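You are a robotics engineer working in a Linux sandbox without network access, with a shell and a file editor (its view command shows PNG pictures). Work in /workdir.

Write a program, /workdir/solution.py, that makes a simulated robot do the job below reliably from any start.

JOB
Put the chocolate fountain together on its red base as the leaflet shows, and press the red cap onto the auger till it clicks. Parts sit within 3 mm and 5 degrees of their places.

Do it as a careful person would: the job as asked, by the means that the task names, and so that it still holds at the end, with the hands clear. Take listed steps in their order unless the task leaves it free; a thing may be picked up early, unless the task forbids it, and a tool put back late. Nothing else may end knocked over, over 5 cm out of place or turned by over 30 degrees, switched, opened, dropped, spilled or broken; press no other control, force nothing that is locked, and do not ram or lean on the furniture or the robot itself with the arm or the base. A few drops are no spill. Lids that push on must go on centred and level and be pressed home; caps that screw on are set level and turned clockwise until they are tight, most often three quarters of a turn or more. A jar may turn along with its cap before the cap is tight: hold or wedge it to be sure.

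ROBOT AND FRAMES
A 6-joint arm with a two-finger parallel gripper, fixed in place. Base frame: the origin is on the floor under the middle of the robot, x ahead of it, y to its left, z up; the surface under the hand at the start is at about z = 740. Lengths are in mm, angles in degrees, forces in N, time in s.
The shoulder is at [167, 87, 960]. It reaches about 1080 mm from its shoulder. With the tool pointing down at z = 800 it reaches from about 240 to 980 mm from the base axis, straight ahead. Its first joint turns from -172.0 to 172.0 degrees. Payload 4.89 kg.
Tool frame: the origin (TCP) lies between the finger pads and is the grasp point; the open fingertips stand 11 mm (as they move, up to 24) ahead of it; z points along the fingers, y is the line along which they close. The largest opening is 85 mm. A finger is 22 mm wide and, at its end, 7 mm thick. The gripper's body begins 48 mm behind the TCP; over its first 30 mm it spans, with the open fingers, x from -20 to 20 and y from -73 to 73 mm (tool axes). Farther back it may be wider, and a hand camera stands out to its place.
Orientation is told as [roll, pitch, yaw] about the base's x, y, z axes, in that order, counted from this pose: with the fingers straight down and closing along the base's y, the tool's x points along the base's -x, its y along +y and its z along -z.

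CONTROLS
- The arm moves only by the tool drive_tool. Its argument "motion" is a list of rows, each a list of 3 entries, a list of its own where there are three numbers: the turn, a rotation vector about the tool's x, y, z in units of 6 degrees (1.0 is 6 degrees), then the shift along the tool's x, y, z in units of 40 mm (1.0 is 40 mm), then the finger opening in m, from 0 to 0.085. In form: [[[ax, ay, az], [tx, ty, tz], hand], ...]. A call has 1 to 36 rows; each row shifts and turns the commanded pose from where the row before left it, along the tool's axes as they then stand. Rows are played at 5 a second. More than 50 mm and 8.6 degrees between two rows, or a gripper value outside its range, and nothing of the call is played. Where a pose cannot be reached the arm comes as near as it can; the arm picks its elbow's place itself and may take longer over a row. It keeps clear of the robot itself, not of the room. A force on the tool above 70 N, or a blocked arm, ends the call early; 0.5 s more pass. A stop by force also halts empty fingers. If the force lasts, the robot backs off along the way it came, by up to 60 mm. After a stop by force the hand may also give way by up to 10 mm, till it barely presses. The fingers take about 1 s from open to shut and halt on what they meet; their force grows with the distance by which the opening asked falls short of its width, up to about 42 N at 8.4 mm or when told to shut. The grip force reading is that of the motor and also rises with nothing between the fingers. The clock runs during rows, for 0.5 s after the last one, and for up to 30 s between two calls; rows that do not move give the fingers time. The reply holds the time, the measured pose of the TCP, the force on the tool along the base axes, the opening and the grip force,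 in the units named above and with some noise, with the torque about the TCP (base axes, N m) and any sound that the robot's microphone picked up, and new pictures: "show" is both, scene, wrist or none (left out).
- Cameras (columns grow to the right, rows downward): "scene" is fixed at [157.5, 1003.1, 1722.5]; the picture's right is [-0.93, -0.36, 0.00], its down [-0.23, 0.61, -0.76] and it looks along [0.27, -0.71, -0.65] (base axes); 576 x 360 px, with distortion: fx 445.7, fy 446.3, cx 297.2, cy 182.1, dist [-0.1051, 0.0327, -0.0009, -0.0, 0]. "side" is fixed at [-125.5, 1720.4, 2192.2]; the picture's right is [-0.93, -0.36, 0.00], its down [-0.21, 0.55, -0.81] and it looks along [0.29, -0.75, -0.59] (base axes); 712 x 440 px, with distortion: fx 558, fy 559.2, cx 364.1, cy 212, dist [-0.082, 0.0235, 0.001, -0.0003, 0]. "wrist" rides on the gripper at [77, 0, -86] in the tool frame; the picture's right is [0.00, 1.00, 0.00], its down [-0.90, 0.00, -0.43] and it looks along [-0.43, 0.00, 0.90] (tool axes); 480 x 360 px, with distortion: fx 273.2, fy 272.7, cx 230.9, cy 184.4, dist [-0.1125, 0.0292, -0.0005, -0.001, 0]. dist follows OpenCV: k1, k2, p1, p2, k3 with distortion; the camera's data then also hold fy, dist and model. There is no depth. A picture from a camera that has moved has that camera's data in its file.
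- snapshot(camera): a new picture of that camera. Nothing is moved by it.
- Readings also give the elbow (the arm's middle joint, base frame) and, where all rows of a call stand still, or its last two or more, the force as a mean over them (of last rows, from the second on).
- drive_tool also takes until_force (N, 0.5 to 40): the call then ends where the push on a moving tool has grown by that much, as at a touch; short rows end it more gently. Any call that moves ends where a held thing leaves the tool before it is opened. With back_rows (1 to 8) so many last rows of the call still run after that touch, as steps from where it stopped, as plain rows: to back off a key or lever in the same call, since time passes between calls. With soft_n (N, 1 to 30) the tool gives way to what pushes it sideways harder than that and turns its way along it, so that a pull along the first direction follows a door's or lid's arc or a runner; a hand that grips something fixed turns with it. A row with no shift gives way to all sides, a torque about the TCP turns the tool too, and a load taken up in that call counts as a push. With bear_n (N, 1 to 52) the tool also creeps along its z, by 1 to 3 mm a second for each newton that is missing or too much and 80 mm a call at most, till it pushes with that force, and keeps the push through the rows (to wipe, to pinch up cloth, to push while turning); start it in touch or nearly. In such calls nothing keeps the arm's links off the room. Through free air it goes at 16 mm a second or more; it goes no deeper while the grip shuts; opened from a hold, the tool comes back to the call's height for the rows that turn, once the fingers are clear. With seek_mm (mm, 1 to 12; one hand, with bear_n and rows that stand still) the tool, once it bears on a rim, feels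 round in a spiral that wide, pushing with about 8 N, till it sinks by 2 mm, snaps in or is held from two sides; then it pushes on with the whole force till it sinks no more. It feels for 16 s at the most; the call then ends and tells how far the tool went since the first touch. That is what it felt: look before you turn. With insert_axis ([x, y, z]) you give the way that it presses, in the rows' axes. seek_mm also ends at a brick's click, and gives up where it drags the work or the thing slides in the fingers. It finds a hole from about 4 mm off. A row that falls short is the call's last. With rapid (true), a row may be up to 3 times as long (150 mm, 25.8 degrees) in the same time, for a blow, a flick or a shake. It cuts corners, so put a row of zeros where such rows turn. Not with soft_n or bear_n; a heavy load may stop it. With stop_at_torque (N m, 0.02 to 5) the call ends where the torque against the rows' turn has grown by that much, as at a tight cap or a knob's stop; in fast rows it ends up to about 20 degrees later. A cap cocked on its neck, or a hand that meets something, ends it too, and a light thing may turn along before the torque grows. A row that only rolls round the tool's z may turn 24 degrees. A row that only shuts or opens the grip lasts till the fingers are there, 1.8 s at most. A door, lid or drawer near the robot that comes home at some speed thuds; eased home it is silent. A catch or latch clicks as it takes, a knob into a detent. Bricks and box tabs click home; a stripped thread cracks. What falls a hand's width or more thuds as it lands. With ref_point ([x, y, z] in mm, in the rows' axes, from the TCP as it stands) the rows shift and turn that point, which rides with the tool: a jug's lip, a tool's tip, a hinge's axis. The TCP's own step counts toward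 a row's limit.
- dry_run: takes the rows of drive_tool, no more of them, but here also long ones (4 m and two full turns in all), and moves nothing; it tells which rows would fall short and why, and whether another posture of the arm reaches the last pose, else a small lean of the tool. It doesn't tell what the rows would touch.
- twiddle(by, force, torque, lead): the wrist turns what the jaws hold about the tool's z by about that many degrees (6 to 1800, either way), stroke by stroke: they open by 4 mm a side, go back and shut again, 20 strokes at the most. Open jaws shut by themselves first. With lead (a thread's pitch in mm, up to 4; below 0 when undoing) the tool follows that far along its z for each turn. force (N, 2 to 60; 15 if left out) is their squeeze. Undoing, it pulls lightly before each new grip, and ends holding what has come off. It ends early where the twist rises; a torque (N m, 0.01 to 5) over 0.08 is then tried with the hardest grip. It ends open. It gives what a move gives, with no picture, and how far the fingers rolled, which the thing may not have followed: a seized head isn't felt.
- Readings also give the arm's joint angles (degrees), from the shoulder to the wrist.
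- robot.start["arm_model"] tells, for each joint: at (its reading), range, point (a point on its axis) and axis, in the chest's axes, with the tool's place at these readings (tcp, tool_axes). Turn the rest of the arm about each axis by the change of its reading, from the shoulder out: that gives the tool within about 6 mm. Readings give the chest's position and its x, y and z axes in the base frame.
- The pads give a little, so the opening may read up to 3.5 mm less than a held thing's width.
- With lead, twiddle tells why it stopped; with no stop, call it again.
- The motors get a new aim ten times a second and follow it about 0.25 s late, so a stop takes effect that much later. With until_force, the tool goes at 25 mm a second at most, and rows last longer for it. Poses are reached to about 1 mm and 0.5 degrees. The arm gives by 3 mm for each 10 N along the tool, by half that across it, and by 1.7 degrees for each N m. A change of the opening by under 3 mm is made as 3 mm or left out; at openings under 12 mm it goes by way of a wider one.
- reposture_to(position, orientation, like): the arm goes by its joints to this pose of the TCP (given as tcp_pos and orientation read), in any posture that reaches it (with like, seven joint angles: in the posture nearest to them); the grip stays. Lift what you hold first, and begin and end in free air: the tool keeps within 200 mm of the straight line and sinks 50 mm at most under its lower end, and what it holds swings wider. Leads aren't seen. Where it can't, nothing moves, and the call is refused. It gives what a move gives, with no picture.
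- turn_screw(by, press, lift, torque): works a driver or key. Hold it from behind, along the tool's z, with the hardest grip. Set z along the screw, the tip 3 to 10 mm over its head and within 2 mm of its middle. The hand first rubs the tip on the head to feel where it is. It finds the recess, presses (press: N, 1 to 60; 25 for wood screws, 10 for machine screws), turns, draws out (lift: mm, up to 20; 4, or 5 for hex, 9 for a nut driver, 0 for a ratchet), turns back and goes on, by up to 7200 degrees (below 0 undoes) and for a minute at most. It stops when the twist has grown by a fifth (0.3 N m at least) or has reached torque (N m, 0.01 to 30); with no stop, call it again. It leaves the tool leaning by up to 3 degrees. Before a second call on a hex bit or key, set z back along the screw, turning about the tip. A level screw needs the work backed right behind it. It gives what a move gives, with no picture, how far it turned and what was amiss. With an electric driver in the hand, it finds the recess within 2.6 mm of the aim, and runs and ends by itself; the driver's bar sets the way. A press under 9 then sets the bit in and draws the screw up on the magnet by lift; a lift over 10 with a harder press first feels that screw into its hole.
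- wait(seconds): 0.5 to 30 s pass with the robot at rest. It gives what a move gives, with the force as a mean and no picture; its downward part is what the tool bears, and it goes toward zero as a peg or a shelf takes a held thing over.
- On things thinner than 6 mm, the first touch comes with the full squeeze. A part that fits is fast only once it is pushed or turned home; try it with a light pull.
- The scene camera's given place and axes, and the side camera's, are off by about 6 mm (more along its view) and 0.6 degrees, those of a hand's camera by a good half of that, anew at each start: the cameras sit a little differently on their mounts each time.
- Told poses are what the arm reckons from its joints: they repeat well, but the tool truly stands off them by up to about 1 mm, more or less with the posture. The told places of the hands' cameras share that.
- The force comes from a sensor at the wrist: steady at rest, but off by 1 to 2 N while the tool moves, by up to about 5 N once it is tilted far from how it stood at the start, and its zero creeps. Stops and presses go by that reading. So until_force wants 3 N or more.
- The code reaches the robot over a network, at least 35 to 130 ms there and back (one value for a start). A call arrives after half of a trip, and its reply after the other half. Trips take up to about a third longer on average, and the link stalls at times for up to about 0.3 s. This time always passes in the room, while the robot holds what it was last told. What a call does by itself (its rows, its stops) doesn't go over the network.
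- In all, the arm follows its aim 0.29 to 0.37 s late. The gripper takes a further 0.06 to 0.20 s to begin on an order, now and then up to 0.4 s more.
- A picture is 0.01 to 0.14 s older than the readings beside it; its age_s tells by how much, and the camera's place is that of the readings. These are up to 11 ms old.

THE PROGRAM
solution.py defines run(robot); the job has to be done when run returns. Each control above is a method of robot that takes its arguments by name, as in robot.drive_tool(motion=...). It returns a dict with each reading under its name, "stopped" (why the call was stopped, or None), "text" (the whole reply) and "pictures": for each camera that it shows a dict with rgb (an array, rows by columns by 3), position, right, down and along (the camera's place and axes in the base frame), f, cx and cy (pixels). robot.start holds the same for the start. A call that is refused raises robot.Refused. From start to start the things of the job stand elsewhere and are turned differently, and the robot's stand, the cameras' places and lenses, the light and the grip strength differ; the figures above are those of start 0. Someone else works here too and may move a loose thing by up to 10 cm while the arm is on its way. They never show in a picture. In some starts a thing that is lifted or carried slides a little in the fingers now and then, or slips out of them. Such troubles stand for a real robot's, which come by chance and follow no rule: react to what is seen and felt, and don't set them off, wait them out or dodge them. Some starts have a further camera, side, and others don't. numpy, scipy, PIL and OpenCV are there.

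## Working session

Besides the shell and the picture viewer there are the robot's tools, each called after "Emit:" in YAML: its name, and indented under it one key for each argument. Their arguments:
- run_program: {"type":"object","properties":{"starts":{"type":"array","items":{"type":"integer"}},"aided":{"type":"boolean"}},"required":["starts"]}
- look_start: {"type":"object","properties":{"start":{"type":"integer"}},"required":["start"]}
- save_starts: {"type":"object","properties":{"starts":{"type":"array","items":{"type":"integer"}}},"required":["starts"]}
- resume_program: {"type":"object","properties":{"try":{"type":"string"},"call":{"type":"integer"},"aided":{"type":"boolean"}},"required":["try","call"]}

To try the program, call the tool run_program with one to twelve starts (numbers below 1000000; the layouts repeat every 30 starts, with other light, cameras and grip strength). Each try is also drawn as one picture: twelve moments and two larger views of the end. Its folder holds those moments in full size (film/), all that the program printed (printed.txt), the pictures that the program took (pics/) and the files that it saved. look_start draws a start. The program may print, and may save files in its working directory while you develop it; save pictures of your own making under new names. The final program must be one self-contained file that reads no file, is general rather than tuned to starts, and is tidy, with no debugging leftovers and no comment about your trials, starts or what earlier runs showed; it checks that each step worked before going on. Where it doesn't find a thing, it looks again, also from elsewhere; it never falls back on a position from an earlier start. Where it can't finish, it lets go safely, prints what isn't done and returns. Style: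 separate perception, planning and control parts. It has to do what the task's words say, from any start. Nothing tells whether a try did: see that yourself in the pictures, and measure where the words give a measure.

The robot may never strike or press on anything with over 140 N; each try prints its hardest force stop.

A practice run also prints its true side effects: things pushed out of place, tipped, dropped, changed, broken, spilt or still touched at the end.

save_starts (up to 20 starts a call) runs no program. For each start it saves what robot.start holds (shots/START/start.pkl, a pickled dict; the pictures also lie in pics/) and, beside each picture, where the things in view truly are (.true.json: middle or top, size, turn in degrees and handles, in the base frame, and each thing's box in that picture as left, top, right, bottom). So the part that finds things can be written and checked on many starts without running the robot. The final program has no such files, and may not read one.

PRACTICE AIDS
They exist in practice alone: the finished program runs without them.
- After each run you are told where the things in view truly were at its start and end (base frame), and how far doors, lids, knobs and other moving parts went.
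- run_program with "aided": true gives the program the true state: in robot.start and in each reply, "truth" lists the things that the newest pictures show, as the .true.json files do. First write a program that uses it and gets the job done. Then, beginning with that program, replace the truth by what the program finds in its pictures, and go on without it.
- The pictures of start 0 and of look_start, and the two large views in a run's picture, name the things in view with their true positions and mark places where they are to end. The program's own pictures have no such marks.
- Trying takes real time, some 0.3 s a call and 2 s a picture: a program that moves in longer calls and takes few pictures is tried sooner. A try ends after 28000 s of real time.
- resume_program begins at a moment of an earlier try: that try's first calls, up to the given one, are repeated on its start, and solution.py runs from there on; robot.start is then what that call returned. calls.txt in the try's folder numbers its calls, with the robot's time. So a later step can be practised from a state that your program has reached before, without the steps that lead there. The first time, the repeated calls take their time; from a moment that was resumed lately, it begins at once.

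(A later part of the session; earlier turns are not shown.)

Emit:
run_program:
  starts: [690,693,696,699,702,705,708,711,714,717]

```text
start 690: the program ran to its end; ended at 394 s after 125 calls; force stops 0; side effects: none; picture: runs/031_start690/film.png
truly, at the start (base frame, mm): fountain base middle [510.0, 83.0, 793.0], turned 91.0 degrees; fountain basin middle [502.0, 381.0, 767.0], turned 37.0 degrees; auger middle [704.0, 183.0, 825.0], turned -92.0 degrees; fountain tower middle [668.0, 241.0, 820.0], turned -96.0 degrees; large tier middle [554.0, -309.0, 764.0], turned -13.0 degrees; middle tier middle [539.0, -74.0, 764.0], turned 101.0 degrees; small tier middle [737.0, -321.0, 760.0], turned -131.0 degrees; fountain crown middle [735.0, 80.0, 760.0], turned 97.0 degrees; auger cap middle [729.0, -89.0, 760.0], turned -10.0 degrees; dark draining board middle [605.0, 62.0, 754.0], turned -92.0 degrees; fountain leaflet middle [897.0, -12.0, 873.0], turned -92.0 degrees
truly, at the end (base frame, mm): fountain base middle [510.0, 83.0, 793.0], turned 91.0 degrees; fountain basin middle [510.0, 84.0, 829.0], turned -8.0 degrees; auger middle [510.0, 83.0, 895.0], turned -62.0 degrees; fountain tower middle [510.0, 84.0, 886.0], turned -118.0 degrees; large tier middle [511.0, 84.0, 872.0], turned 16.0 degrees; middle tier middle [511.0, 84.0, 900.0], turned 129.0 degrees; small tier middle [511.0, 84.0, 927.0], turned -91.0 degrees; fountain crown middle [510.0, 84.0, 960.0], turned 96.0 degrees; auger cap middle [510.0, 83.0, 974.0], turned 166.0 degrees
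The fountain is put together, and its cap has clicked home.

start 693: the program ran to its end; ended at 420 s after 133 calls; force stops 0; side effects: none; picture: runs/031_start693/film.png
truly, at the start (base frame, mm): fountain base middle [555.0, 145.0, 789.0], turned 94.0 degrees; fountain basin middle [768.0, 484.0, 767.0], turned -84.0 degrees; auger middle [800.0, 275.0, 825.0], turned -90.0 degrees; fountain tower middle [711.0, 289.0, 820.0], turned -47.0 degrees; large tier middle [619.0, -176.0, 764.0], turned 100.0 degrees; middle tier middle [684.0, -35.0, 764.0], turned 176.0 degrees; small tier middle [558.0, -4.0, 763.0], turned 90.0 degrees; fountain crown middle [813.0, 78.0, 760.0], turned 57.0 degrees; auger cap middle [834.0, 364.0, 760.0], turned -145.0 degrees
truly, at the end (base frame, mm): fountain base middle [599.0, 144.0, 792.0], turned 94.0 degrees; fountain basin middle [599.0, 145.0, 828.0], turned -111.0 degrees; auger middle [599.0, 144.0, 894.0], turned -98.0 degrees; fountain tower middle [599.0, 145.0, 885.0], turned -53.0 degrees; large tier middle [600.0, 145.0, 871.0], turned 124.0 degrees; middle tier middle [599.0, 145.0, 899.0], turned -164.0 degrees; small tier middle [600.0, 145.0, 926.0], turned 63.0 degrees; fountain crown middle [598.0, 145.0, 959.0], turned 46.0 degrees; auger cap middle [599.0, 144.0, 974.0], turned -42.0 degrees
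The fountain is put together, and its cap has clicked home.

start 696: the program ran to its end; ended at 408 s after 126 calls; force stops 0; side effects: none; picture: runs/031_start696/film.png
truly, at the start (base frame, mm): fountain base middle [596.0, 296.0, 793.0], turned 136.0 degrees; fountain basin middle [649.0, 542.0, 767.0], turned -59.0 degrees; auger middle [792.0, 313.0, 825.0], turned -88.0 degrees; fountain tower middle [782.0, 384.0, 820.0], turned -34.0 degrees; large tier middle [593.0, -160.0, 763.0], turned 11.0 degrees; middle tier middle [616.0, 12.0, 764.0], turned -53.0 degrees; small tier middle [769.0, -155.0, 764.0], turned -68.0 degrees; fountain crown middle [792.0, 209.0, 760.0], turned 1.0 degrees; auger cap middle [752.0, -5.0, 760.0], turned 134.0 degrees; dark draining board middle [701.0, 185.0, 754.0], turned -88.0 degrees
truly, at the end (base frame, mm): fountain base middle [596.0, 296.0, 793.0], turned 136.0 degrees; fountain basin middle [596.0, 295.0, 829.0], turned -78.0 degrees; auger middle [596.0, 296.0, 895.0], turned -136.0 degrees; fountain tower middle [595.0, 295.0, 886.0], turned -40.0 degrees; large tier middle [595.0, 295.0, 872.0], turned 37.0 degrees; middle tier middle [595.0, 294.0, 900.0], turned -19.0 degrees; small tier middle [596.0, 295.0, 927.0], turned -31.0 degrees; fountain crown middle [595.0, 295.0, 960.0], turned -4.0 degrees; auger cap middle [596.0, 296.0, 974.0], turned -10.0 degrees
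The fountain is put together, and its cap has clicked home.

start 699: the program ran to its end; ended at 439 s after 141 calls; force stops 0; side effects: none; picture: runs/031_start699/film.png
truly, at the start (base frame, mm): fountain base middle [594.0, 216.0, 793.0], turned -58.0 degrees; fountain basin middle [619.0, 555.0, 767.0], turned 138.0 degrees; auger middle [823.0, 343.0, 825.0], turned -90.0 degrees; fountain tower middle [743.0, 347.0, 820.0], turned 17.0 degrees; large tier middle [640.0, -136.0, 764.0], turned 179.0 degrees; middle tier middle [622.0, 39.0, 764.0], turned -54.0 degrees; small tier middle [781.0, -75.0, 764.0], turned 19.0 degrees; fountain crown middle [751.0, 46.0, 760.0], turned 95.0 degrees; auger cap middle [858.0, 150.0, 760.0], turned 164.0 degrees
truly, at the end (base frame, mm): fountain base middle [632.0, 215.0, 792.0], turned -58.0 degrees; fountain basin middle [633.0, 215.0, 828.0], turned 103.0 degrees; auger middle [632.0, 216.0, 894.0], turned -82.0 degrees; fountain tower middle [632.0, 214.0, 885.0], turned 8.0 degrees; large tier middle [632.0, 215.0, 871.0], turned -164.0 degrees; middle tier middle [632.0, 214.0, 899.0], turned -8.0 degrees; small tier middle [633.0, 215.0, 926.0], turned 49.0 degrees; fountain crown middle [633.0, 214.0, 959.0], turned 114.0 degrees; auger cap middle [632.0, 216.0, 974.0], turned -175.0 degrees
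The fountain is put together, and its cap has clicked home.

start 702: the program ran to its end; ended at 438 s after 138 calls; force stops 0; side effects: none; picture: runs/031_start702/film.png
truly, at the start (base frame, mm): fountain base middle [520.0, 200.0, 793.0], turned 136.0 degrees; fountain basin middle [570.0, 461.0, 767.0], turned 76.0 degrees; auger middle [751.0, 327.0, 825.0], turned -90.0 degrees; fountain tower middle [787.0, 419.0, 820.0], turned -32.0 degrees; large tier middle [537.0, -105.0, 764.0], turned 93.0 degrees; middle tier middle [586.0, 47.0, 764.0], turned -90.0 degrees; small tier middle [743.0, -145.0, 764.0], turned 38.0 degrees; fountain crown middle [731.0, 2.0, 760.0], turned -90.0 degrees; auger cap middle [712.0, 325.0, 760.0], turned -175.0 degrees
truly, at the end (base frame, mm): fountain base middle [559.0, 201.0, 792.0], turned 136.0 degrees; fountain basin middle [560.0, 201.0, 828.0], turned 56.0 degrees; auger middle [559.0, 201.0, 894.0], turned -124.0 degrees; fountain tower middle [560.0, 201.0, 885.0], turned -47.0 degrees; large tier middle [559.0, 201.0, 871.0], turned 128.0 degrees; middle tier middle [560.0, 201.0, 899.0], turned -40.0 degrees; small tier middle [560.0, 201.0, 926.0], turned 62.0 degrees; fountain crown middle [559.0, 201.0, 959.0], turned -68.0 degrees; auger cap middle [559.0, 201.0, 974.0], turned -166.0 degrees
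The fountain is put together, and its cap has clicked home.

start 705: the program ran to its end; ended at 634 s after 188 calls; force stops 0; side effects: none; picture: runs/031_start705/film.png
truly, at the start (base frame, mm): fountain base middle [617.0, 170.0, 791.0], turned -5.0 degrees; fountain basin middle [611.0, 459.0, 767.0], turned 58.0 degrees; auger middle [840.0, 322.0, 825.0], turned -87.0 degrees; fountain tower middle [801.0, 146.0, 820.0], turned -72.0 degrees; large tier middle [680.0, -144.0, 764.0], turned 95.0 degrees; middle tier middle [661.0, 24.0, 764.0], turned 103.0 degrees; small tier middle [872.0, -187.0, 763.0], turned -58.0 degrees; fountain crown middle [864.0, 33.0, 760.0], turned -44.0 degrees; auger cap middle [761.0, 359.0, 760.0], turned -104.0 degrees
truly, at the end (base frame, mm): fountain base middle [658.0, 179.0, 792.0], turned -5.0 degrees; fountain basin middle [658.0, 179.0, 828.0], turned 41.0 degrees; auger middle [658.0, 179.0, 894.0], turned -94.0 degrees; fountain tower middle [657.0, 179.0, 885.0], turned -87.0 degrees; large tier middle [658.0, 180.0, 871.0], turned 124.0 degrees; middle tier middle [657.0, 179.0, 899.0], turned 152.0 degrees; small tier middle [658.0, 180.0, 926.0], turned -26.0 degrees; fountain crown middle [658.0, 180.0, 959.0], turned -49.0 degrees; auger cap middle [658.0, 179.0, 974.0], turned -101.0 degrees
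Setback while putting on the tower: the tower did not come up.
The tower has slipped out of the fingers.
Setback while putting on the crown: the crown did not come up.
The crown has slipped out of the fingers.
Setback while putting on the crown: the arm was stopped on its way.
The crown has slipped out of the fingers.
The fountain is put together, and its cap has clicked home.

start 708: the program ran to its end; ended at 420 s after 127 calls; force stops 0; side effects: none; picture: runs/031_start708/film.png
truly, at the start (base frame, mm): fountain base middle [779.0, 218.0, 793.0], turned 71.0 degrees; fountain basin middle [723.0, 460.0, 767.0], turned 72.0 degrees; auger middle [902.0, 243.0, 825.0], turned -90.0 degrees; fountain tower middle [902.0, 323.0, 820.0], turned -90.0 degrees; large tier middle [697.0, -231.0, 763.0], turned 70.0 degrees; middle tier middle [747.0, -33.0, 764.0], turned 14.0 degrees; small tier middle [934.0, -261.0, 761.0], turned -15.0 degrees; fountain crown middle [943.0, -25.0, 760.0], turned -18.0 degrees; auger cap middle [865.0, 107.0, 760.0], turned 81.0 degrees; dark draining board middle [806.0, 119.0, 754.0], turned -90.0 degrees
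truly, at the end (base frame, mm): fountain base middle [779.0, 218.0, 793.0], turned 71.0 degrees; fountain basin middle [779.0, 218.0, 829.0], turned 60.0 degrees; auger middle [779.0, 218.0, 895.0], turned -81.0 degrees; fountain tower middle [779.0, 218.0, 886.0], turned -90.0 degrees; large tier middle [778.0, 219.0, 872.0], turned 114.0 degrees; middle tier middle [779.0, 218.0, 900.0], turned 26.0 degrees; small tier middle [779.0, 218.0, 927.0], turned 12.0 degrees; fountain crown middle [779.0, 218.0, 960.0], turned -5.0 degrees; auger cap middle [779.0, 218.0, 974.0], turned 167.0 degrees
The fountain is put together, and its cap has clicked home.

start 711: the program ran to its end; ended at 634 s after 176 calls; force stops 0; side effects: none; picture: runs/031_start711/film.png
truly, at the start (base frame, mm): fountain base middle [525.0, 261.0, 793.0], turned 113.0 degrees; fountain basin middle [565.0, 548.0, 767.0], turned -117.0 degrees; auger middle [693.0, 323.0, 825.0], turned -90.0 degrees; fountain tower middle [711.0, 197.0, 820.0], turned 117.0 degrees; large tier middle [487.0, -104.0, 764.0], turned 147.0 degrees; middle tier middle [565.0, 53.0, 764.0], turned -85.0 degrees; small tier middle [722.0, -85.0, 764.0], turned -108.0 degrees; fountain crown middle [732.0, 101.0, 760.0], turned -90.0 degrees; auger cap middle [736.0, 319.0, 760.0], turned -31.0 degrees
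truly, at the end (base frame, mm): fountain base middle [525.0, 261.0, 793.0], turned 113.0 degrees; fountain basin middle [525.0, 262.0, 829.0], turned -140.0 degrees; auger middle [525.0, 261.0, 895.0], turned -92.0 degrees; fountain tower middle [524.0, 262.0, 886.0], turned 81.0 degrees; large tier middle [525.0, 261.0, 872.0], turned -158.0 degrees; middle tier middle [524.0, 261.0, 900.0], turned -62.0 degrees; small tier middle [525.0, 262.0, 927.0], turned -60.0 degrees; fountain crown middle [525.0, 262.0, 960.0], turned -68.0 degrees; auger cap middle [525.0, 261.0, 974.0], turned -143.0 degrees
Setback while putting on the tower: the arm was stopped on its way.
The tower has slipped out of the fingers.
Setback while putting on the large tier: the large tier did not come up.
The large tier has slipped out of the fingers.
Setback while putting on the small tier: the small tier did not come up.
The small tier has slipped out of the fingers.
The fountain is put together, and its cap has clicked home.

start 714: the program ran to its end; ended at 450 s after 139 calls; force stops 0; side effects: none; picture: runs/031_start714/film.png
truly, at the start (base frame, mm): fountain base middle [566.0, 85.0, 793.0], turned -87.0 degrees; fountain basin middle [468.0, 275.0, 767.0], turned 69.0 degrees; auger middle [699.0, 217.0, 825.0], turned -87.0 degrees; fountain tower middle [721.0, 64.0, 820.0], turned -89.0 degrees; large tier middle [538.0, -261.0, 764.0], turned 151.0 degrees; middle tier middle [497.0, -69.0, 764.0], turned 82.0 degrees; small tier middle [725.0, -280.0, 764.0], turned -22.0 degrees; fountain crown middle [636.0, -24.0, 760.0], turned 12.0 degrees; auger cap middle [662.0, 137.0, 760.0], turned -140.0 degrees
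truly, at the end (base frame, mm): fountain base middle [566.0, 85.0, 793.0], turned -87.0 degrees; fountain basin middle [566.0, 86.0, 829.0], turned 44.0 degrees; auger middle [566.0, 86.0, 895.0], turned -104.0 degrees; fountain tower middle [566.0, 86.0, 886.0], turned -91.0 degrees; large tier middle [566.0, 87.0, 872.0], turned -178.0 degrees; middle tier middle [565.0, 86.0, 900.0], turned 136.0 degrees; small tier middle [566.0, 86.0, 927.0], turned -2.0 degrees; fountain crown middle [567.0, 86.0, 960.0], turned 39.0 degrees; auger cap middle [566.0, 86.0, 974.0], turned -144.0 degrees
The fountain is put together, and its cap has clicked home.

start 717: the program ran to its end; ended at 436 s after 136 calls; force stops 0; side effects: none; picture: runs/031_start717/film.png
truly, at the start (base frame, mm): fountain base middle [572.0, 249.0, 793.0], turned -87.0 degrees; fountain basin middle [634.0, 563.0, 767.0], turned 17.0 degrees; auger middle [706.0, 381.0, 825.0], turned -87.0 degrees; fountain tower middle [600.0, 369.0, 820.0], turned 27.0 degrees; large tier middle [537.0, -96.0, 764.0], turned -146.0 degrees; middle tier middle [518.0, 101.0, 764.0], turned 28.0 degrees; small tier middle [751.0, -77.0, 764.0], turned -99.0 degrees; fountain crown middle [736.0, 213.0, 760.0], turned -33.0 degrees; auger cap middle [708.0, 292.0, 760.0], turned 129.0 degrees; dark draining board middle [617.0, 251.0, 754.0], turned -87.0 degrees
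truly, at the end (base frame, mm): fountain base middle [572.0, 249.0, 793.0], turned -87.0 degrees; fountain basin middle [571.0, 249.0, 829.0], turned -5.0 degrees; auger middle [572.0, 249.0, 895.0], turned -84.0 degrees; fountain tower middle [572.0, 249.0, 886.0], turned -6.0 degrees; large tier middle [573.0, 249.0, 872.0], turned -98.0 degrees; middle tier middle [572.0, 249.0, 900.0], turned 91.0 degrees; small tier middle [572.0, 249.0, 927.0], turned -71.0 degrees; fountain crown middle [572.0, 249.0, 960.0], turned -57.0 degrees; auger cap middle [572.0, 249.0, 974.0], turned 175.0 degrees
The fountain is put together, and its cap has clicked home.
```

```bash
cd /workdir; md5sum solution.py runs/031_start717/solution.py runs/029_start631/solution.py; P="runs/029_*/printed.txt runs/030_*/printed.txt runs/031_*/printed.txt"; echo slips $(cat $P | grep -c slipped) in $(grep -l slipped $P | wc -l); echo missed $(cat $P | grep -c 'did not close') in $(grep -l 'did not close' $P | wc -l); echo moved; grep -E 'has moved|not where' $P; echo done $(grep -l 'clicked home' $P | wc -l); grep -n -i -E "log\(|truth|pickle|open\(|trial|debug|TODO" solution.py; grep -n 'print(' solution.py
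```

```text
388b125ebbfee0d81dfa6d147d1ee681  solution.py
388b125ebbfee0d81dfa6d147d1ee681  runs/031_start717/solution.py
388b125ebbfee0d81dfa6d147d1ee681  runs/029_start631/solution.py
slips 19 in 8
missed 2 in 2
moved
runs/029_start631/printed.txt:Setback while putting on the cap: the cap is not where it was.
runs/029_start646/printed.txt:Setback while putting on the tower: the tower is not where it was.
runs/029_start646/printed.txt:Setback while putting on the tower: the tower is not where it was.
runs/029_start646/printed.txt:Setback while putting on the tower: the fountain is not where it was.
runs/029_start658/printed.txt:Setback while putting on the small tier: the small tier has moved.
runs/030_start665/printed.txt:Setback while putting on the large tier: the large tier has moved.
runs/030_start671/printed.txt:Setback while putting on the cap: the cap is not where it was.
runs/030_start677/printed.txt:Setback while putting on the basin: the basin has moved.
done 30
1695:            print(f"The {self.grip.part.name} has slipped out of the fingers.")
1957:        print(f"Not done: gave up {task}, as {reason}. Not in place: {', '.join(left) or 'nothing'}.",
1973:                print(f"Setback while {task}: {setback}.")
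1976:        print("The fountain is put together, and its cap has clicked home.")
```

View /workdir/runs/029_start646/film.png

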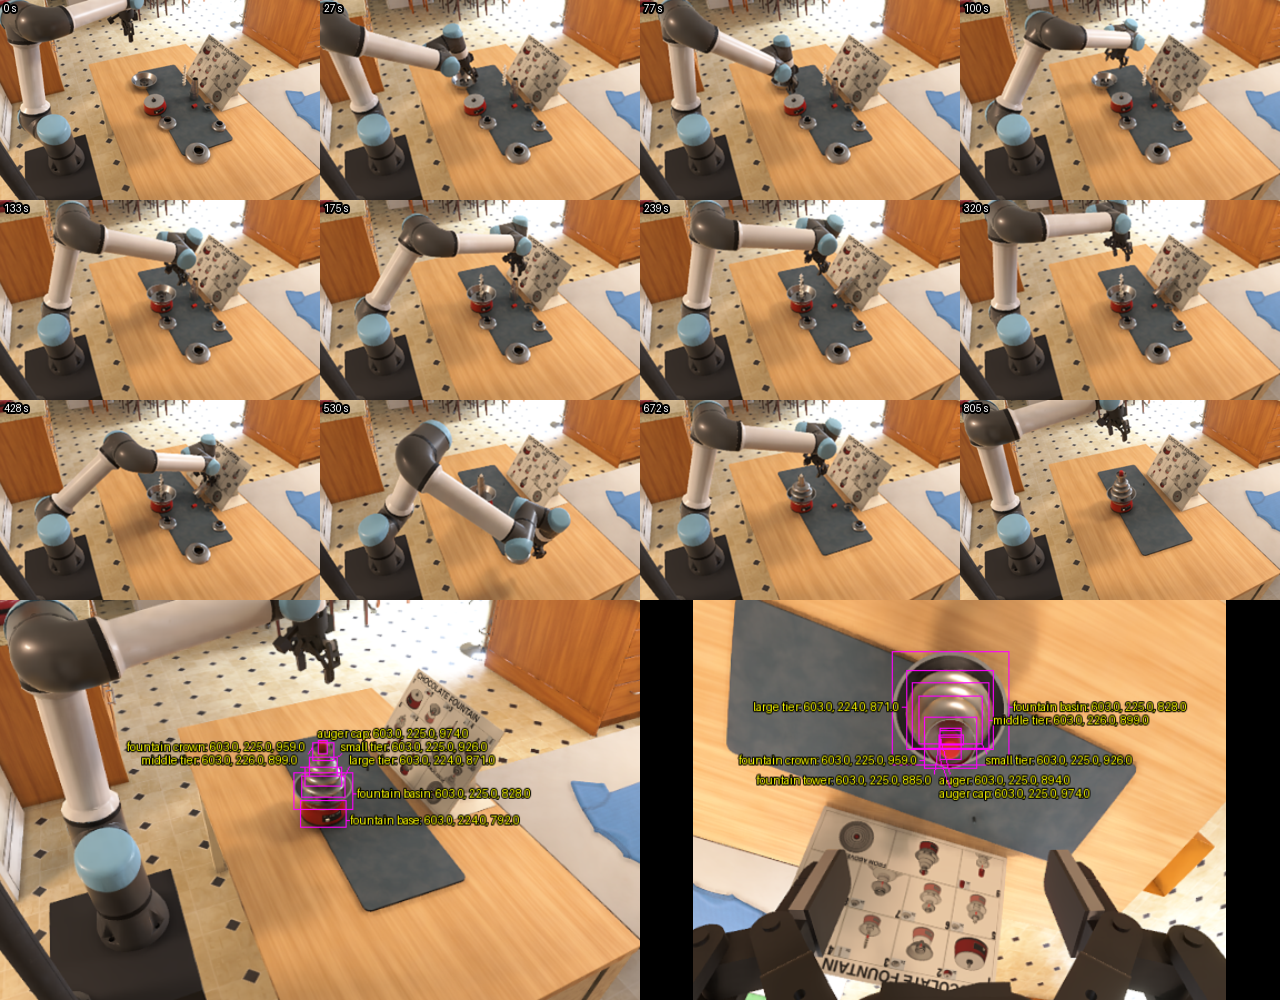

